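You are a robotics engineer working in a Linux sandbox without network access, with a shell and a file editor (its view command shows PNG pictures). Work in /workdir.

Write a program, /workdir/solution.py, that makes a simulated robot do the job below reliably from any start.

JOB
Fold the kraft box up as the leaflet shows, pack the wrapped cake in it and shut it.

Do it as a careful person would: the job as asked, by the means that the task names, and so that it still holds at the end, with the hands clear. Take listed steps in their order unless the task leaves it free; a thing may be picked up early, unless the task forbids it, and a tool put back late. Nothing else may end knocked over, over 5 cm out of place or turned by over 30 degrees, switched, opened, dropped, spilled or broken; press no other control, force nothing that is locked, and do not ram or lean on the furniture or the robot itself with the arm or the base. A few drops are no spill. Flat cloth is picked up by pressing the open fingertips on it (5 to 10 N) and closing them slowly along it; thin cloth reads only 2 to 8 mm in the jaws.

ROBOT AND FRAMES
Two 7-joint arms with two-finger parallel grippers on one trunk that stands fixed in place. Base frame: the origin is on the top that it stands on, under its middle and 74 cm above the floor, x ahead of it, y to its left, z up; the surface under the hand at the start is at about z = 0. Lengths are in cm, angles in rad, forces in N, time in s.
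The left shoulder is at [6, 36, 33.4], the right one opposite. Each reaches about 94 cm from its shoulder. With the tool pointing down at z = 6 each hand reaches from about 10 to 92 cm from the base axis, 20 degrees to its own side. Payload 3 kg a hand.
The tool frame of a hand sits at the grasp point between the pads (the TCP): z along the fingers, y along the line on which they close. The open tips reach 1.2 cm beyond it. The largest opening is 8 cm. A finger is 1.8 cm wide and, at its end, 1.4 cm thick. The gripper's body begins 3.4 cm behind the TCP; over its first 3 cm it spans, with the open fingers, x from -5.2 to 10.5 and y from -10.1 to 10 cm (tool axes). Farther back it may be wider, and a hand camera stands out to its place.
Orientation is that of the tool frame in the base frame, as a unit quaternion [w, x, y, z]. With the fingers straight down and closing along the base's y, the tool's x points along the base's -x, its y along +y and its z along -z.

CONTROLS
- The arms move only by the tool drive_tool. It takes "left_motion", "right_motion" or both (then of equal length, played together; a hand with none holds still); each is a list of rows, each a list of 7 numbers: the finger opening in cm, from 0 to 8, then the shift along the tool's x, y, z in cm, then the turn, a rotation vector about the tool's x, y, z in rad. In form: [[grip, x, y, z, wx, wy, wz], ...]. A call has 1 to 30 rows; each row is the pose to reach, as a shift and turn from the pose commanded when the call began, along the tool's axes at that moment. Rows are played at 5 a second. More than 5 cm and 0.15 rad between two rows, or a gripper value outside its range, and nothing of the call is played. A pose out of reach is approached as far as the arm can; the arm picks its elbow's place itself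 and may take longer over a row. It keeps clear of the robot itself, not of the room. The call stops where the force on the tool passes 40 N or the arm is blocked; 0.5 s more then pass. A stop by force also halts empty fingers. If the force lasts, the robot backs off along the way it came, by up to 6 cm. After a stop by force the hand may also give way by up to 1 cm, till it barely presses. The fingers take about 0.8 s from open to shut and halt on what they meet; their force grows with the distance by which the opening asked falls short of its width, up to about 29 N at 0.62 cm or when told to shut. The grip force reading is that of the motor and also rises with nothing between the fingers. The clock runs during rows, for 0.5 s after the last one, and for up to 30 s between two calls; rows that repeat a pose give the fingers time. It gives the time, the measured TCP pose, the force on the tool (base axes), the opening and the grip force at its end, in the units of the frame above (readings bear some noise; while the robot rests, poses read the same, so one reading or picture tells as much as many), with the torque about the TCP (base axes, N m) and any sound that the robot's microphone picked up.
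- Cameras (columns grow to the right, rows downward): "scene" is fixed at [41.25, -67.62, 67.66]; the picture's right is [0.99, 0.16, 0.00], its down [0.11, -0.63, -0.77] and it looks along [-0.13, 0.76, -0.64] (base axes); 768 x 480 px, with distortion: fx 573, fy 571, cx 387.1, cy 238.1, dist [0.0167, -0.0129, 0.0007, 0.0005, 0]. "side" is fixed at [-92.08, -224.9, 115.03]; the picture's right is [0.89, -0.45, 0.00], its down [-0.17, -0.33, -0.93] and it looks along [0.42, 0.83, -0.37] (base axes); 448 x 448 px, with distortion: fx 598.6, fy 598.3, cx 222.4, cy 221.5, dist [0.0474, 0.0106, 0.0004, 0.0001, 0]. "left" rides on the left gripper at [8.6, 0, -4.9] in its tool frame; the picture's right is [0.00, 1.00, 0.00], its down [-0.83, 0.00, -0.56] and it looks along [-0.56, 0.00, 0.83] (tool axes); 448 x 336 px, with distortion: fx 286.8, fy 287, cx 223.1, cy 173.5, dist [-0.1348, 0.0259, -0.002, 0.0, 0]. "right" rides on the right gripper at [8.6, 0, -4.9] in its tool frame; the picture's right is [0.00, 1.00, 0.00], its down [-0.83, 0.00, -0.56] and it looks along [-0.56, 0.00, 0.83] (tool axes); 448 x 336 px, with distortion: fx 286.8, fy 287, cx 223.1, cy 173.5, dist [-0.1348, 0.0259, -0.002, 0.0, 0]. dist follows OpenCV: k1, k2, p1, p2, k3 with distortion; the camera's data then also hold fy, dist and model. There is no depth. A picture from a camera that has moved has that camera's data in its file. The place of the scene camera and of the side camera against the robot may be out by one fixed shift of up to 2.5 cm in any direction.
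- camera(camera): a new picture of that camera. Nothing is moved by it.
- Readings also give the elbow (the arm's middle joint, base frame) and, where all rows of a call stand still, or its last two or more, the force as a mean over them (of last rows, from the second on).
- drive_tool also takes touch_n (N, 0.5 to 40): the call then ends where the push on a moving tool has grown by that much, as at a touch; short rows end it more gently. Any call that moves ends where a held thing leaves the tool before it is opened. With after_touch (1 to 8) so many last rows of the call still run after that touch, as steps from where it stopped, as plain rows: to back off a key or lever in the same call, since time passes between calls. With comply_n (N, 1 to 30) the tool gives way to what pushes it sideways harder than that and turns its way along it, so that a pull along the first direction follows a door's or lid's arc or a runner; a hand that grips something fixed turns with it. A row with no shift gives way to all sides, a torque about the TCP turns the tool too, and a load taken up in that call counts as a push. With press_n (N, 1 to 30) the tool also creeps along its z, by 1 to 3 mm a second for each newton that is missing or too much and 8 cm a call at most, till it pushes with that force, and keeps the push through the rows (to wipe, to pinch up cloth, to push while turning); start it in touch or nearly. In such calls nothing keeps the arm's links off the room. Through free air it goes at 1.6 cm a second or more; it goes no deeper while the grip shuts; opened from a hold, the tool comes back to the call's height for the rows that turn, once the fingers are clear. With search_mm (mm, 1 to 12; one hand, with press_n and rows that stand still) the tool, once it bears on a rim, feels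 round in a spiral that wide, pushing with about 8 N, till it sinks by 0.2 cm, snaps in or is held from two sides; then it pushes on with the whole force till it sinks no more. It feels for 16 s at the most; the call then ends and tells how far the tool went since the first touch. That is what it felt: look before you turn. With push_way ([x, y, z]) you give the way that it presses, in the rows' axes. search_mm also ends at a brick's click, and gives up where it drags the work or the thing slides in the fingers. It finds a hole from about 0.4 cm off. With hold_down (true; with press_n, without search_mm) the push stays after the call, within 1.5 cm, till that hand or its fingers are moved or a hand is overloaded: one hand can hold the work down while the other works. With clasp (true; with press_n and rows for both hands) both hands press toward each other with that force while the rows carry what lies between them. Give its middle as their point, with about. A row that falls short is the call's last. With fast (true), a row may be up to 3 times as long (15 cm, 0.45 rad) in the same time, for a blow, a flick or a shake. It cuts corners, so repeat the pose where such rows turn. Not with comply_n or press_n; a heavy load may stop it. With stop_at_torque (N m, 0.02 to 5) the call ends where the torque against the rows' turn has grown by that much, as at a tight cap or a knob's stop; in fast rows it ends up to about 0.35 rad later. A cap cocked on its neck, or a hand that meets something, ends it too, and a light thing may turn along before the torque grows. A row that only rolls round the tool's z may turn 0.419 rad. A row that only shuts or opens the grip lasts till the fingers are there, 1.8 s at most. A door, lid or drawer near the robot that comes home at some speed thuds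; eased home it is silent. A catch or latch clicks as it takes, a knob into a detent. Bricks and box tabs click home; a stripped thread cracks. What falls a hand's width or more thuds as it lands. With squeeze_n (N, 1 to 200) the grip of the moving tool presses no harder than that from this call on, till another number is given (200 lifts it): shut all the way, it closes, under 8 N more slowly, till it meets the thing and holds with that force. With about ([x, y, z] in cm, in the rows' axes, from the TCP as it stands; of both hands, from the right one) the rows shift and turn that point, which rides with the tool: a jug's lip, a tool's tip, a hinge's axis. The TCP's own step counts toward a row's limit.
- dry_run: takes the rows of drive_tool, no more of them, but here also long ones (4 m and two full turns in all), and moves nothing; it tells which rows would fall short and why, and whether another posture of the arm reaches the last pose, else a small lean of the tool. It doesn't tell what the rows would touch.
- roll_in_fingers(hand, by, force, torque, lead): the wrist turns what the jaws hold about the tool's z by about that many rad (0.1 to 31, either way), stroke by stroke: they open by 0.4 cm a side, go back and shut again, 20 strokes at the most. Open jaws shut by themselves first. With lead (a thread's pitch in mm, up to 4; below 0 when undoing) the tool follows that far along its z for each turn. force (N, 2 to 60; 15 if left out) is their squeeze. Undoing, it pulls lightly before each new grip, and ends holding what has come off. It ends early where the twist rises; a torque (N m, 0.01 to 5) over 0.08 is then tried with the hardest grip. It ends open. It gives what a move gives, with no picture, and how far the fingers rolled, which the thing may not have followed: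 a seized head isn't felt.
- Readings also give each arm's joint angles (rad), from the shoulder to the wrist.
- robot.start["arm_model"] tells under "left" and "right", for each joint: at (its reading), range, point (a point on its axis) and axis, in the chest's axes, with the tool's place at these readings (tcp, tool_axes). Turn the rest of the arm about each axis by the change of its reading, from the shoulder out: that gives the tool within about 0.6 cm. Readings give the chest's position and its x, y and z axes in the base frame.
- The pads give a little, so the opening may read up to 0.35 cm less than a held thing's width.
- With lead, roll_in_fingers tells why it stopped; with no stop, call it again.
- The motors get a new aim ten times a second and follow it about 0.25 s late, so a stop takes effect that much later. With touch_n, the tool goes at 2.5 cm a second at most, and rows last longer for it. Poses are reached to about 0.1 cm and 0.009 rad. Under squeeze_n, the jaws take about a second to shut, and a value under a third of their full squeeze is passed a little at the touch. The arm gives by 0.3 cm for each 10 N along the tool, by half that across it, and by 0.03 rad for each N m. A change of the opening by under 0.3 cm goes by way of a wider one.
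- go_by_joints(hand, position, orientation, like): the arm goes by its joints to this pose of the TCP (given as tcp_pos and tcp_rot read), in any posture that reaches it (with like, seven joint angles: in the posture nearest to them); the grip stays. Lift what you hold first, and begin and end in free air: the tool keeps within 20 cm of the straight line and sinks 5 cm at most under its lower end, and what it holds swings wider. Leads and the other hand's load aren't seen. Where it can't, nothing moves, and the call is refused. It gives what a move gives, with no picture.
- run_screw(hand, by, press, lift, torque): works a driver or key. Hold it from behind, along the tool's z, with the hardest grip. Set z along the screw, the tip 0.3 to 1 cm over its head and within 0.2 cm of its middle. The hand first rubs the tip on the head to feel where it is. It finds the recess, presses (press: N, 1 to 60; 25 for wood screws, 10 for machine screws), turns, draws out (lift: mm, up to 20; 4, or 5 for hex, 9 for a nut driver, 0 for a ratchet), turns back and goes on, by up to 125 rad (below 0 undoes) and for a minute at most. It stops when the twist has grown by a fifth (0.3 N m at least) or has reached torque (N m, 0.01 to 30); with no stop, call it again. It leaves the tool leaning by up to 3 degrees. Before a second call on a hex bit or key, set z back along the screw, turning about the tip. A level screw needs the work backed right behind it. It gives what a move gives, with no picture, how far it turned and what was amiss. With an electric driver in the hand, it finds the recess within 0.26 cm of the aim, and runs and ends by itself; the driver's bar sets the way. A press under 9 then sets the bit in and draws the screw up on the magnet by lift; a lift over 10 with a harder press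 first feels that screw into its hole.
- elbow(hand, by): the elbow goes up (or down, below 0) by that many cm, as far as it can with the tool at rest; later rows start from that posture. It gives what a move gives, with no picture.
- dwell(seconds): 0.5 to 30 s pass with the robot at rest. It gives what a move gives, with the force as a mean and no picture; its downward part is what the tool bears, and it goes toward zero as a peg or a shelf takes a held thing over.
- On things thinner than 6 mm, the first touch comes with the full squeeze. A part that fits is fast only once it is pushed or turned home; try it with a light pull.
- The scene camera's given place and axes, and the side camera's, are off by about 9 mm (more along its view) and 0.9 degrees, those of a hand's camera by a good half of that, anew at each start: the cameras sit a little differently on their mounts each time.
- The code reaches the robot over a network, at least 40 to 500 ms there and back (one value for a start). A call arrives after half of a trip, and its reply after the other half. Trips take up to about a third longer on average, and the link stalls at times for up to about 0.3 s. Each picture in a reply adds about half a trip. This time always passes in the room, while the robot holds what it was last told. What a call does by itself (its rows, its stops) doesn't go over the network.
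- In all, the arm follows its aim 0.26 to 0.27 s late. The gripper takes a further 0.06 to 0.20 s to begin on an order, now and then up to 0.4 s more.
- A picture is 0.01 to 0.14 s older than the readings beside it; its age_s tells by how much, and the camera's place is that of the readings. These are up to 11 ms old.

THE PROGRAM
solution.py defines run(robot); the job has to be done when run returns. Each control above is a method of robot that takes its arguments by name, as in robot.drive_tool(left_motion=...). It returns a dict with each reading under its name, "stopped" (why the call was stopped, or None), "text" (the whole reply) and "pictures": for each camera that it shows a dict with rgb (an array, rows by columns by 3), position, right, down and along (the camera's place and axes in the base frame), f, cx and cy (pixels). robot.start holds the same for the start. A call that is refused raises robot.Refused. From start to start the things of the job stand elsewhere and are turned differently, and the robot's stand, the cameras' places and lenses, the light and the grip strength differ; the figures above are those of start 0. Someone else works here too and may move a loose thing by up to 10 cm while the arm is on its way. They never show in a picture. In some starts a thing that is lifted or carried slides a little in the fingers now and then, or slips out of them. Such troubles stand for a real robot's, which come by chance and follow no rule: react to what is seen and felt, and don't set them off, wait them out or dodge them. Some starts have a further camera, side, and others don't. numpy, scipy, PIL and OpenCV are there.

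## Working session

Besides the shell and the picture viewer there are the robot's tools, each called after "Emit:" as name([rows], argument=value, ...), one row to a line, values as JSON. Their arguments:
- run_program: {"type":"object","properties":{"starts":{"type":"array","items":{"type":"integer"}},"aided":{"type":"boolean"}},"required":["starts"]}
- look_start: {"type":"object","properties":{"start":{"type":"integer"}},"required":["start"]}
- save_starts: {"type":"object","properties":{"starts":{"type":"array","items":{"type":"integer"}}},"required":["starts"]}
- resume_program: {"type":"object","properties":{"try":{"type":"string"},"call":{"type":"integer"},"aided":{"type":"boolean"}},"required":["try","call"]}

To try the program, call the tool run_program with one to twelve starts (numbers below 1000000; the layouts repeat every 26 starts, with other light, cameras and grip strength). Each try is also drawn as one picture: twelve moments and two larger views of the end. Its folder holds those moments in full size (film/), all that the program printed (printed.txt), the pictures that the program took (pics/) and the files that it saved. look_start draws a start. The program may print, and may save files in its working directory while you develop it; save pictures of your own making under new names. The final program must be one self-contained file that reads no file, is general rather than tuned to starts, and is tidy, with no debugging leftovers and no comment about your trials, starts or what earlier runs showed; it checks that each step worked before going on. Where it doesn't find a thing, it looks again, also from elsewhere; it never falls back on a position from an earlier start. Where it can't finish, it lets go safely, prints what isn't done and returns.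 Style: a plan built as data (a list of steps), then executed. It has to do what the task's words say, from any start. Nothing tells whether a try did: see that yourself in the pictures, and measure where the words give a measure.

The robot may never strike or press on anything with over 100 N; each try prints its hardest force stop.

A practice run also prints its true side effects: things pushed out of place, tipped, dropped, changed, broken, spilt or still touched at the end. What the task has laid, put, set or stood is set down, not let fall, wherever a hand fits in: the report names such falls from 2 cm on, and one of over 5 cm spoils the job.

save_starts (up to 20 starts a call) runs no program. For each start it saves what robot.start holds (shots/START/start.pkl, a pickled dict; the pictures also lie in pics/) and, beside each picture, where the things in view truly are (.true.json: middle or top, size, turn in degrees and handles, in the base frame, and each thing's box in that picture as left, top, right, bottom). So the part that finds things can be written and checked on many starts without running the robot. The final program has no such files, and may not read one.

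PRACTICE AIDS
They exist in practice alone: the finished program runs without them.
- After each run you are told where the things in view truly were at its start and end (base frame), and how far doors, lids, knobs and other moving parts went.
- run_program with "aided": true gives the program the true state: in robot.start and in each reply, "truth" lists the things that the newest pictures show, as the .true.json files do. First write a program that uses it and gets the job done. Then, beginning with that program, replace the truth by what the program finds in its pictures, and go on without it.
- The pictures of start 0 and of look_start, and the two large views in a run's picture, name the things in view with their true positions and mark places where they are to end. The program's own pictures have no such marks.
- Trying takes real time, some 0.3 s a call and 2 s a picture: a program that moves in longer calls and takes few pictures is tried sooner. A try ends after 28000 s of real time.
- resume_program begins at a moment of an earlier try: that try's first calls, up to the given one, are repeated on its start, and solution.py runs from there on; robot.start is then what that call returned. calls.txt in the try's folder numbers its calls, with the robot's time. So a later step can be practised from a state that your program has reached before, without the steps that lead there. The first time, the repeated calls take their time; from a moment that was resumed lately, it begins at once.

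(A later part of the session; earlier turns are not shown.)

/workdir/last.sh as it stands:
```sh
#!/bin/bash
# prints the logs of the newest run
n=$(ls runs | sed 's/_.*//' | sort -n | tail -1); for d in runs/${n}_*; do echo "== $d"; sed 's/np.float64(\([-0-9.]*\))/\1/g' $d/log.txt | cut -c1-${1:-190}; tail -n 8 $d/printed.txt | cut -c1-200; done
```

```bash
cd /workdir; ./last.sh 170 | grep -v 'travel\|find_box\|enter\|settle' | sed 's/, 0.1\]/]/; s/ t0 / /'
```

```text
== runs/038_start13
== fold_flap left (('wing', -1), 1, 100, 1, 50, 1, 25) spare 1.4 [(('right', (0, 19, 270)), array([ 11., -17., -96.]))]
  8 slid   r [ 1.3 18.9  1.7] F [-3.  1.  5.] g=0.01 |  box [11.2, -16.1] -98.0 t=22 q3 -0.00 -0.14 gap 47.1
== fold_flap left (('wing', -1), 1, 100, 1, 50, 1, 25) spare 1.6 []
 16 press  l [-66.4  11.7  36. ] F [-1. -1. -0.] g=7.99 |  box [11.2, -16.1] -98.0 t=38 q3 -0.00 0.07 gap 51.6
 25 go     l [-14.9  21.6   1.2] F [-10.   2.   0.] g=0.01 |  box [11.2, -16.3] -98.0 t=49 q3 0.01 0.07 gap 9.9
 26 go     l [-13.3  21.6   5.5] F [-8.  0.  5.] g=0.01 | lw=41 box [11.2, -16.3] -98.0 t=51 q3 0.02 0.07 gap 9.3
 27 go     l [-16.9  21.5   6.2] F [-0. -0.  0.] g=0.01 | lw=15 box [11.2, -16.3] -98.0 t=52 q3 0.28 0.07 gap 13.9
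 28 go     l [-8.5 21.6  4.7] F [-1.  1. -1.] g=0.01 | lw=98 box [11.2, -16.3] -98.0 t=56 q3 0.53 0.07 gap 6.4
 29 wait   l [-8.5 21.6  4.7] F [-1.  0. -0.] g=0.01 | lw=97 box [11.2, -16.3] -98.0 t=60 q3 0.53 0.07 gap 6.4
 30 go     l [-16.8  21.5   9. ] F [-0. -0.  0.] g=0.01 | lw=54 box [11.2, -16.3] -98.0 t=62 q3 0.26 0.07 gap 14.9
 31 go     l [-16.7  21.6   9. ] F [1. 0. 0.] g=0.01 | lw=54 box [11.2, -16.3] -98.0 t=64 q3 0.26 0.01 gap 12.7
  ALL lw=54
== fold_wings left (-1, 1, 1) spare 2.1 [(('left', (('wing', -1), 1, 25, 1)), array([ 21.,  16., -88.]))]
 37 take1  l [-10.3  20.5   4.1] F [-0. -0.  3.] g=0.48 | lw=57 box [11.3, -16.3] -98.0 t=81 q3 0.12 0.01 gap 27.3
 38 take2  l [-7.8 20.5  4.8] F [-0. -1.  1.] g=0.18 | lw=90 box [11.2, -16.4] -98.0 t=83 q3 -0.06 0.01 gap 22.3
 41 take3  l [-7.8 20.5  4.8] F [ 0. -0. -0.] g=0.17 | lw=90 box [11.2, -16.2] -98.0 t=86 q3 -0.06 0.01 gap 22.2
 42 slid   l [-7.7 20.7  4.8] F [ 1. -0.  1.] g=0.17 | lw=90 box [21.4, 16.0] -88.0 t=91 q3 -0.39 0.01 gap 52.3
== fold_wings left (-1, 1, 1) spare 2.1 []
 52 press  l [-31.7  11.5  36. ] F [ 1.  1. -0.] g=4.01 | lw=54 box [21.4, 16.0] -88.0 t=112 q3 0.00 0.11 gap 30.9
 56 go     l [-5.1 20.5  2.9] F [-1. -1.  1.] g=0.00 | lw=155 box [21.4, 16.0] -88.0 t=120 q3 0.24 0.11 gap 5.1
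 57 bear   l [-5.1 20.5  2. ] F [ 0. -4. 19.] g=0.00 | lw=172 box [21.4, 16.0] -88.0 t=122 q3 0.24 0.11 gap 5.0
 58 go     l [-5.1 20.5  2. ] F [ 0. -4. 20.] g=0.00 | lw=172 box [21.4, 16.0] -88.0 t=124 q3 0.24 -0.00 gap 4.8
 67 go     l [-5.2 20.5  2. ] F [-2. -3. 20.] g=0.00 | lw=172 box [21.5, 16.0] -88.0 t=134 q3 0.24 0.01 gap 7.4
 68 go     l [-5.2 20.5  2. ] F [-2. -2. 20.] g=0.00 | lw=172 rw=42 box [21.5, 16.0] -88.0 t=135 q3 0.24 0.03 gap 6.0
 69 go     l [-5.2 20.5  2. ] F [-2. -2. 19.] g=0.00 | lw=172 rw=16 box [21.5, 16.0] -88.0 t=136 q3 0.24 0.24 gap 12.6
 70 go     l [-5.3 20.5  2. ] F [-3. -2. 19.] g=0.00 | lw=172 rw=154 box [21.5, 16.1] -88.0 t=140 q3 0.24 0.41 gap 4.4
 71 wait   l [-5.3 20.6  2. ] F [-2. -3. 18.] g=0.00 | lw=172 rw=155 box [21.5, 16.1] -88.0 t=146 q3 0.24 0.41 gap 4.4
 72 go     l [-5.3 20.6  2. ] F [-3. -1. 20.] g=0.00 | lw=172 rw=91 box [21.5, 16.1] -88.0 t=147 q3 0.24 0.22 gap 6.5
 73 go     l [-10.6  20.4  11.2] F [-1.  1. -1.] g=0.00 | lw=104 rw=91 box [21.4, 16.0] -88.0 t=149 q3 0.07 0.22 gap 11.8
  ALL lw=104 rw=91
== raise_walls left (-1, 1, 1, -1, 1, 15) spare 0.9 [(('left', (('wing', 1), -1, 0, 1)), array([ 33.,  26., -48.]))]
 80 take1  l [ 7.5 20.4  4.7] F [-0. -0.  1.] g=0.18 | lw=104 rw=92 box [21.4, 16.1] -88.0 t=172 q3 0.02 -0.00 gap 40.6
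 81 take2  l [ 7.7 20.5  4.7] F [-1.  0.  0.] g=0.18 | lw=104 rw=90 box [21.4, 16.0] -88.0 t=173 q3 -0.03 -0.00 gap 40.8
 85 take3  l [ 7.7 20.5  4.8] F [ 0. -1.  1.] g=0.17 | lw=104 rw=90 box [21.5, 16.0] -88.0 t=178 q3 -0.03 -0.00 gap 40.8
 86 slid   l [ 8.  20.5  4.7] F [ 1. -0.  2.] g=0.17 | lw=104 rw=90 box [33.7, 25.9] -48.0 t=181 q3 -0.19 -0.00 gap 56.3
== raise_walls left (-1, 1, 1, -1, 1, 15) spare 0.9 []
 96 press  l [-3.5  4.9  1.7] F [-1. -4. 17.] g=2.96 | lw=104 rw=91 box [33.5, 26.0] -48.0 t=199 q3 0.05 -0.00 gap 55.7
104 go     l [-3.5  5.1  1.7] F [-1. -0. 20.] g=2.96 | lw=104 rw=91 box [33.7, 26.1] -49.0 t=209 q3 0.05 0.02 gap 10.0
105 go     l [-3.5  5.1  1.7] F [-1. -0. 20.] g=2.96 | lw=104 rw=91 box [33.7, 26.1] -49.0 t=211 q3 0.05 0.02 gap 7.8
106 go     l [-3.5  5.1  1.7] F [-1.  0. 19.] g=2.96 | lw=104 rw=91 box [33.7, 26.1] -49.0 t=212 q3 0.05 -0.12 gap 13.0
107 go     l [-3.5  5.1  1.7] F [-2.  0. 21.] g=2.96 | lw=104 rw=91 box [33.7, 26.1] -49.0 t=216 q3 0.05 -0.24 gap 1.9
108 bear   l [-3.5  5.1  1.7] F [-1.  1. 20.] g=2.96 | lw=104 rw=91 box [33.7, 26.1] -49.0 t=218 q3 0.05 -0.24 gap 1.8
109 go     l [-3.5  4.8  9.2] F [-0. -0.  0.] g=2.96 | lw=104 rw=91 box [33.7, 26.1] -49.0 t=219 q3 0.00 -0.24 gap 2.9
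113 go     l [-7.  20.5  4.3] F [0. 0. 0.] g=4.00 | lw=104 rw=90 box [33.7, 26.1] -49.0 t=223 q3 0.00 -0.24 gap 12.6
115 pinch  l [-7.  20.5  4.3] F [ 0.  0. -1.] g=0.21 | lw=100 rw=90 box [33.7, 26.2] -49.0 t=225 q3 0.00 -0.24 gap 12.5
116 go     l [-8.  20.5  4.3] F [1. 3. 3.] g=0.19 | lw=84 rw=90 box [33.7, 26.2] -49.0 t=226 q3 0.17 -0.24 gap 15.4
117 go     l [-8.1 20.4  5.6] F [ 1.  2. -3.] g=0.19 | B=10 lw=85 L=-9 rw=90 box [33.7, 26.2] -49.0 t=227 q3 0.16 -0.24 gap 15.8
118 go     l [-8.1 19.9  6.9] F [-0.  0. -3.] g=0.19 | B=16 lw=85 L=-12 rw=90 box [33.7, 26.2] -49.0 t=228 q3 0.16 -0.24 gap 16.3
119 go     l [-8.1 18.9  8.6] F [ 1. -0. -3.] g=0.20 | B=24 lw=86 L=-13 rw=90 box [33.7, 26.2] -49.0 t=229 q3 0.17 -0.24 gap 16.0
120 go     l [-8.1 17.7 10. ] F [-0.  5. -0.] g=0.21 | B=28 lw=86 L=-7 rw=90 box [33.7, 26.2] -48.0 t=230 q3 0.18 -0.24 gap 15.2
121 go     l [-8.2 16.1 11. ] F [1. 5. 1.] g=0.19 | B=30 lw=86 L=2 rw=90 box [33.7, 26.3] -48.0 t=231 q3 0.19 -0.24 gap 14.1
122 go     l [-8.2 14.4 11.9] F [-0. 10.  5.] g=0.21 | B=33 lw=87 L=10 rw=90 T=-14 box [33.7, 26.3] -48.0 t=232 q3 0.21 -0.24 gap 12.9
123 go     l [-8.1 12.5 11.9] F [-0. 10.  4.] g=0.23 | B=31 lw=88 L=26 rw=90 T=-51 box [33.7, 26.3] -48.0 t=233 q3 0.23 -0.24 gap 11.4
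124 go     l [-8.  10.9 11.3] F [-2. 10.  6.] g=0.27 | B=28 lw=89 L=42 rw=90 T=-81 box [33.7, 26.3] -48.0 t=234 q3 0.24 -0.24 gap 9.8
125 go     l [-8.   9.2 10.2] F [-0. 11.  5.] g=0.27 | B=20 lw=89 L=61 rw=90 T=-99 box [33.6, 26.3] -48.0 t=235 q3 0.26 -0.24 gap 8.2
126 go     l [-8.1  8.   9. ] F [ 0. 12.  4.] g=0.28 | B=12 lw=89 L=76 rw=90 T=-111 box [33.6, 26.3] -48.0 t=236 q3 0.27 -0.24 gap 7.0
127 go     l [-8.1  7.2  7.4] F [-0. 12.  2.] g=0.28 | B=2 lw=89 L=92 rw=90 T=-119 box [33.6, 26.3] -48.0 t=237 q3 0.27 -0.24 gap 5.6
128 wait   l [-8.1  7.2  7.4] F [-1. 11.  2.] g=0.28 | B=2 lw=89 L=92 rw=90 T=-119 box [33.6, 26.2] -48.0 t=243 q3 0.27 -0.24 gap 5.7
129 go     l [-8.2 12.3 11.4] F [-0. -3. -1.] g=0.23 | B=15 lw=88 L=44 rw=90 T=-70 box [33.7, 26.3] -48.0 t=244 q3 0.20 -0.24 gap 11.1
130 go     l [-8.1 12.5 11.5] F [0. 1. 0.] g=0.19 | B=12 F=1 lbe=1 lfe=1 lw=81 L=44 rw=90 T=-70 box [36.1, 25.4, 0.3] -41.0 t1 t=246 q3 0.20 -0.07 gap 10.8
131 go     l [-8.1 12.5 18.4] F [-0.  0. -0.] g=3.99 | B=8 F=1 lbe=1 lfe=1 lw=84 L=45 rw=90 T=-70 box [36.1, 25.4] -41.0 t=248 q3 0.18 -0.07 gap 11.5
  ALL B=8 F=1 lbe=1 lfe=1 lw=84 L=45 rw=90 T=-70
== turn_ear right ('front', 1, 1, 0, 1) spare 2.7 [(('right', ('front', 0, 0, 1)), array([ 34.,  26., -89.]))]
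138 take1  r [ 0.  -4.8  5.2] F [ 0.  0. -0.] g=0.00 | B=8 F=1 lbe=1 lfe=1 rw=90 box [36.1, 25.4] -41.0 t=265 q3 -0.00 0.01 gap 12.3
139 take2  r [-0.  -6.1  5.4] F [ 0. -1. -1.] g=0.00 | B=8 F=1 lbe=1 lfe=1 rw=90 box [36.1, 25.4] -41.0 t=267 q3 -0.00 -0.02 gap 15.4
143 take3  r [-0.1 -6.   5.2] F [-0. -1. -0.] g=0.00 | B=8 F=1 lbe=1 lfe=1 rw=90 box [36.1, 25.4] -41.0 t=270 q3 -0.00 -0.02 gap 15.4
144 slid   r [-0.  -6.2  5.2] F [ 0. -0. -0.] g=0.00 | B=8 F=1 lbe=1 lfe=1 lw=84 L=45 box [36.1, 25.4] -41.0 t=273 q3 -0.00 -0.17 gap 12.0
== turn_ear right ('front', 1, 1, 0, 1) spare 1.9 [(('right', ('front', 1, 30, 1)), array([ 36.,  25., -81.]))]
151 take1  r [ 5.4 -5.2  5.8] F [-0. -1.  0.] g=0.00 | B=8 F=1 lbe=1 lfe=1 L=45 rw=90 box [36.1, 25.4] -41.0 t=288 q3 -0.00 0.10 gap 27.6
152 take2  r [ 5.4 -6.1  6. ] F [ 1. -0.  0.] g=0.00 | B=8 F=1 lbe=1 lfe=1 L=45 rw=90 box [36.1, 25.4] -41.0 t=290 q3 -0.00 0.14 gap 28.5
156 take3  r [ 5.6 -6.2  6. ] F [-0. -0. -0.] g=0.00 | B=8 F=1 lbe=1 lfe=1 L=45 rw=90 box [36.1, 25.4] -41.0 t=293 q3 -0.00 0.14 gap 28.7
157 slid   r [ 5.6 -6.3  5.8] F [-1.  0.  1.] g=0.00 | B=8 F=1 lbe=1 lfe=1 rw=90 box [36.1, 25.4] -41.0 t=295 q3 -0.00 0.31 gap 24.8
== turn_ear right ('front', 1, 1, 0, 1) spare 1.9 [(('right', ('front', 1, 30, 1)), array([ 36.,  25., -81.]))]
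164 take1  r [ 5.3 -5.4  5.8] F [ 0. -1. -1.] g=0.00 | B=8 F=1 lbe=1 lfe=1 L=45 rw=90 box [36.1, 25.4] -41.0 t=310 q3 -0.00 0.10 gap 27.7
165 take2  r [ 5.5 -6.1  5.9] F [-0.  0.  0.] g=0.00 | B=8 F=1 lbe=1 lfe=1 L=45 rw=90 box [36.1, 25.4] -41.0 t=311 q3 -0.00 0.15 gap 28.6
167 take3  r [ 5.5 -6.1  5.9] F [ 0. -1. -0.] g=0.00 | B=8 F=1 lbe=1 lfe=1 L=45 rw=90 box [36.1, 25.4] -41.0 t=313 q3 -0.00 0.15 gap 28.6
168 slid   r [ 5.6 -6.1  5.9] F [-0.  0. -1.] g=0.00 | B=8 F=1 lbe=1 lfe=1 rw=90 box [36.1, 25.4] -41.0 t=315 q3 -0.00 0.31 gap 24.9
== turn_ear right ('front', 1, 1, 0, 1) spare 1.9 [(('right', ('front', 1, 30, 1)), array([ 36.,  25., -81.]))]
175 take1  r [ 5.6 -5.3  5.9] F [-1.  0.  0.] g=0.10 | B=8 F=1 lbe=1 lfe=1 L=45 rw=90 box [36.1, 25.4] -41.0 t=329 q3 -0.00 0.08 gap 27.7
176 take2  r [ 5.5 -6.1  6. ] F [0. 0. 0.] g=0.10 | B=8 F=1 lbe=1 lfe=1 L=45 rw=90 box [36.1, 25.4] -41.0 t=331 q3 -0.00 0.14 gap 28.6
180 take3  r [ 5.5 -6.1  5.9] F [-1. -0.  1.] g=0.10 | B=8 F=1 lbe=1 lfe=1 L=45 rw=90 box [36.1, 25.4] -41.0 t=335 q3 -0.00 0.14 gap 28.6
181 slid   r [ 5.4 -6.1  5.9] F [1. 0. 0.] g=0.10 | B=8 F=1 lbe=1 lfe=1 rw=90 box [36.1, 25.4] -41.0 t=337 q3 -0.00 0.29 gap 24.8
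== turn_ear right ('front', 1, 1, 0, 1) spare 1.9 [(('right', ('front', 1, 30, 1)), array([ 36.,  25., -81.]))]
188 take1  r [ 5.3 -5.2  5.9] F [ 1. -0.  0.] g=0.00 | B=8 F=1 lbe=1 lfe=1 L=45 rw=90 box [36.1, 25.4] -41.0 t=351 q3 -0.00 0.10 gap 27.5
189 take2  r [ 5.3 -6.1  5.9] F [ 1. -0. -0.] g=0.00 | B=8 F=1 lbe=1 lfe=1 L=45 rw=90 box [36.1, 25.4] -41.0 t=352 q3 -0.00 0.16 gap 28.5
191 take3  r [ 5.6 -6.1  5.9] F [ 0.  1. -0.] g=0.00 | B=8 F=1 lbe=1 lfe=1 L=45 rw=90 box [36.1, 25.4] -41.0 t=354 q3 -0.00 0.16 gap 28.7
192 slid   r [ 5.6 -6.   5.9] F [0. 0. 0.] g=0.00 | B=8 F=1 lbe=1 lfe=1 rw=90 box [36.1, 25.4] -41.0 t=356 q3 -0.00 0.33 gap 24.9
   jump refused 2 it found no way there; nothing moved
   jump refused 1 it found no way there; nothing moved
   jump refused 0 it found no way there; nothing moved
   !! left hand out of reach, approached as far as the arm can: row 1 (row 1: the arm would meet the robot's body; short by 1.7 cm and 0.035 rad)
FAILED a hand was stopped on its way
  ALL B=8 F=1 lbe=1 lfe=1 lw=84 L=45 rw=90 T=-70
```

```bash
cd /workdir && ls runs/038_start13; sed -n '1,3p;28,34p;72,76p' runs/038_start13/calls.txt; wc -l runs/038_start13/calls.txt; grep -n 'raise_walls' -A14 runs/038_start13/log.txt | tail -22 | cut -c1-170
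```

```text
calls.txt
ck_132.pkl
ck_32.pkl
ck_74.pkl
film
film.png
log.txt
pics
printed.txt
solution.py
1 9.6 s go_by_joints
2 13.9 s go_by_joints
3 15.3 s go_by_joints
28 55.9 s drive_tool
29 60.5 s dwell
30 62.3 s drive_tool
31 64.2 s drive_tool
32 64.3 s camera
33 71.3 s go_by_joints
34 75.1 s go_by_joints
72 147.4 s drive_tool
73 149.4 s drive_tool
74 149.5 s camera
75 158.5 s go_by_joints
76 161.3 s go_by_joints
200 runs/038_start13/calls.txt
58-   find_box [ 21.4  16.  -88.2] [ 21.4  16.  -88.4]
59-   travel left stops 0 score 0.6
60- 80 take1  l [ 7.5 20.4  4.7] F [-0. -0.  1.] g=0.18 | lw=104 rw=92 box [21.4, 16.1, 0.1] -88.0 t0 t=172 q3 0.02 -0.00 gap 40.6
61- 81 take2  l [ 7.7 20.5  4.7] F [-1.  0.  0.] g=0.18 | lw=104 rw=90 box [21.4, 16.0, 0.1] -88.0 t0 t=173 q3 -0.03 -0.00 gap 40.8
62- 85 take3  l [ 7.7 20.5  4.8] F [ 0. -1.  1.] g=0.17 | lw=104 rw=90 box [21.5, 16.0, 0.1] -88.0 t0 t=178 q3 -0.03 -0.00 gap 40.8
63- 86 slid   l [ 8.  20.5  4.7] F [ 1. -0.  2.] g=0.17 | lw=104 rw=90 box [33.7, 25.9, 0.1] -48.0 t0 t=181 q3 -0.19 -0.00 gap 56.3
64-   find_box [ 33.5  26.  -48.5] [ 33.4  26.  -48.4]
65:== raise_walls left (-1, 1, 1, -1, 1, 15) spare 0.9 []
66-   find_box [ 33.5  26.  -48.5] [ 33.5  26.  -48.5]
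67-   travel left stops 0 score 1.7
68-   travel left stops 0 score 0.4
69- 93 enter  l [-3.5  5.   8.7] F [ 1. -0. -0.] g=2.99 | lw=104 rw=91 box [33.5, 26.0, 0.1] -48.0 t0 t=196 q3 -0.00 -0.00 gap 54.4
70- 96 press  l [-3.5  4.9  1.7] F [-1. -4. 17.] g=2.96 | lw=104 rw=91 box [33.5, 26.0, 0.1] -48.0 t0 t=199 q3 0.05 -0.00 gap 55.7
71-   travel right stops 0 score 0.0
72- 98 enter  l [-3.5  4.9  1.6] F [-1. -4. 18.] g=2.96 | lw=104 rw=91 box [33.5, 26.0, 0.1] -49.0 t0 t=203 q3 0.05 0.02 gap 9.8
73-103 settle l [-3.5  4.9  1.6] F [-2. -4. 18.] g=2.96 | lw=104 rw=91 box [33.5, 26.0, 0.1] -49.0 t0 t=208 q3 0.05 0.02 gap 10.5
74-104 go     l [-3.5  5.1  1.7] F [-1. -0. 20.] g=2.96 | lw=104 rw=91 box [33.7, 26.1, 0.1] -49.0 t0 t=209 q3 0.05 0.02 gap 10.0
75-105 go     l [-3.5  5.1  1.7] F [-1. -0. 20.] g=2.96 | lw=104 rw=91 box [33.7, 26.1, 0.1] -49.0 t0 t=211 q3 0.05 0.02 gap 7.8
76-106 go     l [-3.5  5.1  1.7] F [-1.  0. 19.] g=2.96 | lw=104 rw=91 box [33.7, 26.1, 0.1] -49.0 t0 t=212 q3 0.05 -0.12 gap 13.0
77-107 go     l [-3.5  5.1  1.7] F [-2.  0. 21.] g=2.96 | lw=104 rw=91 box [33.7, 26.1, 0.1] -49.0 t0 t=216 q3 0.05 -0.24 gap 1.9
78-108 bear   l [-3.5  5.1  1.7] F [-1.  1. 20.] g=2.96 | lw=104 rw=91 box [33.7, 26.1, 0.1] -49.0 t0 t=218 q3 0.05 -0.24 gap 1.8
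79-109 go     l [-3.5  4.8  9.2] F [-0. -0.  0.] g=2.96 | lw=104 rw=91 box [33.7, 26.1, 0.1] -49.0 t0 t=219 q3 0.00 -0.24 gap 2.9
```

```bash
cd /workdir; wc -l src/*.py; cat mk2.py t_a.py last.sh
```

```text
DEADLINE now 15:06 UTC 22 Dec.
WORKS: edge lift, closed fingers x-face vertical, TCP z 1.27-1.31 (settled on measured), over-push 0.35cm (~7N), arc about hinge -> wing carried to 68deg on its end face.
Crease: 68.5->32.2 rest; 89.2->43.3; 29.7->10; i.e. rest ~0.536*(peak-8.4); no recovery with time. Chain (side flap) lift works w/ outer face over-push .25, lost at ~53deg total when radius too large. Wing pinch across width fails.
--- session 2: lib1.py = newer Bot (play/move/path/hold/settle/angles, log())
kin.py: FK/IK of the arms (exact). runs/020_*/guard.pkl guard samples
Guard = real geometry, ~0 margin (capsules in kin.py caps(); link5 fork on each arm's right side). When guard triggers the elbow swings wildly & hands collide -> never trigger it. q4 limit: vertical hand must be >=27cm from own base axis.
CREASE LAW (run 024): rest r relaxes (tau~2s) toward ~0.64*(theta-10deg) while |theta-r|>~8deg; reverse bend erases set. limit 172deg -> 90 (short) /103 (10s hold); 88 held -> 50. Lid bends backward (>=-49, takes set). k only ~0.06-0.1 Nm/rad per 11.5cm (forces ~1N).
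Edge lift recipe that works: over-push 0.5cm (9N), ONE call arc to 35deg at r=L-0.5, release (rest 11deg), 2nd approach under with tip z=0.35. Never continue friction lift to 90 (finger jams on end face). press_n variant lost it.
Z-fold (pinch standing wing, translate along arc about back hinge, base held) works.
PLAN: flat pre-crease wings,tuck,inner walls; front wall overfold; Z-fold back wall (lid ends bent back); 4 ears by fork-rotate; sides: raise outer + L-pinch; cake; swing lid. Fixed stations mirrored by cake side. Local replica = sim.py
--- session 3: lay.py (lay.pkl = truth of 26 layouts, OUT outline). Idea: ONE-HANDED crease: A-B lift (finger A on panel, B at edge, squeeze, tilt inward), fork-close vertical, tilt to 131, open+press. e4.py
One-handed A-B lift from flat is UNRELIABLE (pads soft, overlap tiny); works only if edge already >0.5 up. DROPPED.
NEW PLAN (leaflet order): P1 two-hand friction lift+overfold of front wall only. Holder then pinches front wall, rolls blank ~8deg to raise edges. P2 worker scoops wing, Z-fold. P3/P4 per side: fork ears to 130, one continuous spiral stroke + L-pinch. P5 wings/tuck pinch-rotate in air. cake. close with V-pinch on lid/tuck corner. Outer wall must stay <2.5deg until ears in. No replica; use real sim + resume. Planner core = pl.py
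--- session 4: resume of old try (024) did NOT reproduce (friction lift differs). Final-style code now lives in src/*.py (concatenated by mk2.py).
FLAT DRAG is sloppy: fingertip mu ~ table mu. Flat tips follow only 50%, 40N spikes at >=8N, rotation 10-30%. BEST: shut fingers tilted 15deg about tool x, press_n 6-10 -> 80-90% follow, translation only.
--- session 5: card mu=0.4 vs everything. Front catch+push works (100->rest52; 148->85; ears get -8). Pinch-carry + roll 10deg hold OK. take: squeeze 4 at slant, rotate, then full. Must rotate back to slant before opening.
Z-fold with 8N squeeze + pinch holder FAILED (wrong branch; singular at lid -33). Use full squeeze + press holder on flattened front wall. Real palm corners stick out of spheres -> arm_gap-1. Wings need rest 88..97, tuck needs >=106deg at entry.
  145 src/a_geo.py
   85 src/b_arm.py
  235 src/c_ops.py
  186 src/d_plan.py
   83 src/e_rig.py
  184 src/g_run.py
   47 src/x_dev.py
  965 total
import sys,glob
s=''.join(open(f).read() for f in sorted(glob.glob('src/[a-x]_*.py')))+'\n'+''.join(open(f).read()+'\n' for f in sys.argv[1:])
open('solution.py','w').write(s); compile(s,'solution.py','exec')
Job.find_box=truth_find_box
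def run(robot):
    DEBUG.reply(robot.start,0); job=Job(robot); job.room=truth_room(job); job.find_box()
    try:
        for step in PLAN:
            job.perform(*step)
            pickle.dump((job.place,job.state,job.held,job.rig.aim,job.room.__dict__),open('ck_%d.pkl'%DEBUG.n,'wb'))
    except Failed as e: DEBUG.log('FAILED',e); DEBUG.look(job)
#!/bin/bash
# prints the logs of the newest run
n=$(ls runs | sed 's/_.*//' | sort -n | tail -1); for d in runs/${n}_*; do echo "== $d"; sed 's/np.float64(\([-0-9.]*\))/\1/g' $d/log.txt | cut -c1-${1:-190}; tail -n 8 $d/printed.txt | cut -c1-200; done
```

```bash
cd /workdir; cat src/a_geo.py src/b_arm.py
```

```text
from itertools import groupby, product

import cv2
import numpy as np
from scipy import ndimage, optimize, sparse
from scipy.sparse.csgraph import dijkstra
from scipy.spatial import cKDTree
from scipy.spatial.transform import Rotation

rad, norm = np.radians, np.linalg.norm
EU, EV, UP = np.eye(3)
SIDE = {'left': 1, 'right': -1}
OTHER = {'left': 'right', 'right': 'left'}


class Failed(Exception):
    """A step did not do what it should."""


# ---------------------------------------------------------------- geometry

def vec(*x):
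    return np.array(x, float)


def unit(v):
    return v / np.maximum(norm(v, axis=-1, keepdims=True), 1e-9)


def dot(a, b):
    return (a * b).sum(-1, keepdims=True)


def cos(degrees):
    return np.cos(rad(degrees))


def sin(degrees):
    return np.sin(rad(degrees))


def wrap(angle):
    return (angle + np.pi) % (2 * np.pi) - np.pi


def turn(rotvec):
    return Rotation.from_rotvec(rotvec).as_matrix()


def rotvec(R):
    return Rotation.from_matrix(R).as_rotvec()


def yawed(yaw):
    c, s, o = np.cos(yaw), np.sin(yaw), np.zeros_like(yaw)
    return np.stack([c, -s, o, s, c, o, o, o, o + 1], -1).reshape(np.shape(yaw) + (3, 3))


def tool(z, x):
    """Tool axes with the fingers along z and the camera on the side of x."""
    z = unit(np.asarray(z, float))
    x = unit(x - z * (x @ z))
    return np.c_[x, np.cross(z, x), z]


def placed(place, points):
    """Points of a thing that stands at place (x, y, yaw), in the base frame; place may be an array."""
    return points @ np.swapaxes(yawed(place[..., 2]), -1, -2) + (place * [1, 1, 0])[..., None, :]


def posed(place, p, R):
    """A tool pose given in the frame of a thing at place, in the base frame."""
    Z = yawed(place[..., 2])
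    return Z @ p + place * [1, 1, 0], Z @ R


def around(corners, step):
    """Points along a closed outline, at most step apart."""
    corners = np.asarray(corners, float)
    return np.concatenate([np.linspace(a, b, int(np.ceil(norm(b - a) / step)), endpoint=False)
                           for a, b in zip(corners, np.roll(corners, -1, 0))])


def rect(u0, u1, v0, v1):
    return [(u0, v0), (u1, v0), (u1, v1), (u0, v1)]


# ---------------------------------------------------------------- the card
# Box frame: the middle of the base, u to the right, v toward the lid, z up.

CARD = 0.2
HALF_U, HALF_V, WALL = 8.58, 6.1, 7.18
EAR_U, TOP, INNER = 8.33, 0.48, 7.0
LID_V, LID, WING_U, WING, TUCK = HALF_V + WALL, 11.97, 7.75, 6.35, 6.6
TRAY, CAKE, LEAFLET = vec(13, 19, 1.2), vec(5.6, 12.5, 5.0), vec(42, 19.3, 26.5)


def cut_panels():
    """Each panel of the flat blank: its parent, a point on its crease, its way out, its outline."""
    tuck_v, top_u = LID_V + LID, HALF_U + WALL
    panels = {
        'base': (None, None, None, rect(-HALF_U, HALF_U, -HALF_V, HALF_V)),
        'front': ('base', -HALF_V * EV, -EV, rect(-EAR_U, EAR_U, -LID_V, -HALF_V)),
        'back': ('base', HALF_V * EV, EV, rect(-EAR_U, EAR_U, HALF_V, LID_V)),
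        'lid': ('back', LID_V * EV, EV, rect(-WING_U, WING_U, LID_V, tuck_v)),
        'tuck': ('lid', tuck_v * EV, EV, rect(-7.3, 7.3, tuck_v, tuck_v + TUCK))}
    ear = [(EAR_U, 6.3), (14, 6.3), (14, 11.5), (11.7, 12.9), (EAR_U, 13.1)]
    wing = [(WING_U, 13.5), (11.5, 15.2), (14.1, 18.5), (14.1, 22.6), (WING_U, 25)]
    for s in (1, -1):
        for name, parent, crease, outline in (
                ('front ear', 'front', EAR_U, [(u, -v) for u, v in ear]),
                ('back ear', 'back', EAR_U, ear),
                ('wing', 'lid', WING_U, wing),
                ('outer', 'base', HALF_U, rect(HALF_U, top_u, -HALF_V, HALF_V)),
                ('top', ('outer', s), top_u, rect(top_u, top_u + TOP, -HALF_V, HALF_V)),
                ('inner', ('top', s), top_u + TOP, rect(top_u + TOP, top_u + TOP + INNER, -5.7, 5.7))):
            panels[name, s] = (parent, s * crease * EU, s * EU, [(s * u, v) for u, v in outline])
    return panels


PANELS = cut_panels()


def hinged(angles):
    """Turn and shift of every panel from its flat place, for crease angles in degrees."""
    frames = {}
    for name, (parent, crease, way, _) in PANELS.items():
        R, t = np.eye(3), CARD / 2 * UP
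        if parent:
            R, t = frames[parent]
            bend = turn(np.cross(way, UP) * rad(angles.get(name, 0)))
            R, t = R @ bend, t + R @ (crease - bend @ crease)
        frames[name] = R, t
    return frames


def folded(angles):
    """Corners of every panel in the box frame."""
    return {name: np.pad(PANELS[name][3], ((0, 0), (0, 1))) @ R.T + t for name, (R, t) in hinged(angles).items()}


def card_points(*states):
    """Points along the card's edges, in all of the given states of its creases."""
    points = np.concatenate([around(c, 2.5) for angles in states for c in folded(angles).values()])
    return points[np.unique(np.round(points / 2.0), axis=0, return_index=True)[1]]


# ---------------------------------------------------------------- the arms

HAND = np.array(
    [(0, 0, 0, 1.6), (0, 0, -2.6, 2.4)]
    + [(0, y, z, 3.0) for y in (-7.4, -3.7, 0, 3.7, 7.4) for z in (-6.2, -9)]
    + [(-3.6, 0, -6.6, 2.4), (5, 0, -8, 1.9), (7.4, 0, -7.3, 1.9), (9.7, 0, -6.6, 2.1)]
    + [(0, 0, z, 4.6) for z in (-14, -18, -22, -25)])
RADII = np.r_[HAND[:, 3], 4.8, 5.2, 5, 5, 5, 6.5, 6.5, 6.5, 7, 6.5, 6.5]
LINKS = np.array([(0, 0, 0), (0, 0, 0), (0, 0, 31.6), (8.25, 0, 0), (-8.25, 0, 38.4), (0, 0, 0), (-8.8, 0, 10.7)])


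def shoulder(hand):
    return vec(6, 36 * SIDE[hand], 33.4)


def forward(hand, q):
    """Tool poses for rows of joint angles."""
    p, R = shoulder(hand), np.eye(3)
    for i, link in enumerate(LINKS):
        p = p + R @ link
        R = R @ turn(q[:, i:i + 1] * (EV if i % 2 else -SIDE[hand] * UP))
    return p + 10 * R[..., 2], R


def posture(hand, p, R):
    """The elbow-up posture for tool poses: joint angles, spare reach in cm, centres of covering spheres."""
    s, S, z = SIDE[hand], shoulder(hand), R[..., 2]
    a, b = np.hypot(31.6, 8.25), np.hypot(38.4, 8.25)
    lead_a, lead_b = np.arctan2(8.25, 31.6), np.arctan2(8.25, 38.4)
    flange = p - 20.7 * z
    fore = unit((flange - S) * [1, 1, 0]) - UP
    offset = unit(fore - dot(fore, z) * z)
    for _ in range(14):
        wrist = flange - 8.8 * offset
        d = wrist - S
        out, D = unit(d * [1, 1, 0]), np.clip(norm(d, axis=-1, keepdims=True), 8, 71.9)
        q2 = np.arctan2(dot(d, out), d[..., 2:]) - np.arccos((a * a + D * D - b * b) / (2 * a * D)) - lead_a
        q4 = np.pi + lead_a + lead_b - np.arccos((a * a + b * b - D * D) / (2 * a * b))
        fore = out * np.sin(q2 + q4) + UP * np.cos(q2 + q4)
        better = unit(fore - dot(fore, z) * z)
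        error, offset = norm(better - offset, axis=-1), unit(offset + 1.5 * better)
    y4, y6, x = np.cross(UP, out), np.cross(offset, z), R[..., 0]
    q = np.concatenate([
        -s * np.arctan2(out[..., 1:2], out[..., :1]), q2, 0 * q2, q4,
        -s * np.arctan2(-dot(y6, np.cross(y4, fore)), dot(y6, y4)), np.arccos(np.clip(dot(fore, z), -1, 1)),
        wrap(-s * np.arctan2(dot(x, y6), -dot(x, offset)) + 0.785) - 0.785], -1)
    spare = np.minimum.reduce([
        D[..., 0] - 21.3, 69 - D[..., 0], 10 * (2.6 - abs(q[..., 0])), 10 * (1.6 - abs(q[..., 1])),
        10 * (2.3 - abs(q[..., 4])), 15 * (q[..., 5] - 0.1), 10 * (2.8 - q[..., 5]),
        15 * (2.75 - abs(q[..., 6] + 0.785)), 6 - 200 * error])
    elbow, mid = S + a * (out * np.sin(q2 + lead_a) + UP * np.cos(q2 + lead_a)), wrist - 22 * fore
    links = [(flange + wrist) / 2, wrist, wrist - 8 * y6, wrist - 7.5 * y6 - 6 * fore, wrist - 7 * y6 - 12 * fore,
             mid, (2 * mid + elbow) / 3, (mid + 2 * elbow) / 3, elbow, (2 * elbow + S) / 3, (elbow + 2 * S) / 3]
    spheres = np.concatenate([p[..., None, :] + HAND[:, :3] @ np.swapaxes(R, -1, -2), np.stack(links, -2)], -2)
    return q, spare, spheres


def arm_gap(P, Q):
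    """Least gap between two arms' spheres."""
    d = (P * P).sum(-1)[..., :, None] + (Q * Q).sum(-1)[..., None, :] - 2 * P @ np.swapaxes(Q, -1, -2)
    return (np.sqrt(np.maximum(d, 0)) - RADII[:, None] - RADII).min((-1, -2))


def body_gap(P, own=0):
    """Distance of points to the robot's mast and its arms' columns, but for the column on side own."""
    x, y, z = P[..., 0], P[..., 1], P[..., 2]
    d = np.minimum(np.maximum(np.hypot(np.maximum(x, np.minimum(0, x + 8)), y) - 5.5, z - 11),
                   np.hypot((x + 0.4 * np.maximum(z - 8, 0)) * 0.93, y) - 2.5)
    for s in (1, -1):
        d = np.minimum(d, np.maximum(np.hypot(np.maximum(x - 6, np.minimum(0, x + 1)), y - 36 * s) - 9.3, z - 14))
        if s != own:
            r = np.hypot(x - 6, y - 36 * s)
            d = np.minimum(d, np.minimum(np.maximum(r - 7, z - 33), np.hypot(r, z - 33.4) - 12.5))
    return d


def block_gap(P, place, size, sloped=False):
    """Distance of points to a block on the table; a sloped one leans back along its y."""
    X = (P - place * [1, 1, 0]) @ yawed(place[2])
    u, v, w = abs(X[..., 0]) - size[0] / 2, abs(X[..., 1]) - size[1] / 2, X[..., 2] - size[2]
    d = np.sqrt(np.maximum(u, 0) ** 2 + np.maximum(v, 0) ** 2 + np.maximum(w, 0) ** 2)
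    d = d + np.minimum(np.maximum(np.maximum(u, v), w), 0)
    return np.maximum(d, 0.46 * X[..., 2] - 0.89 * (X[..., 1] + size[1] / 2)) if sloped else d
```

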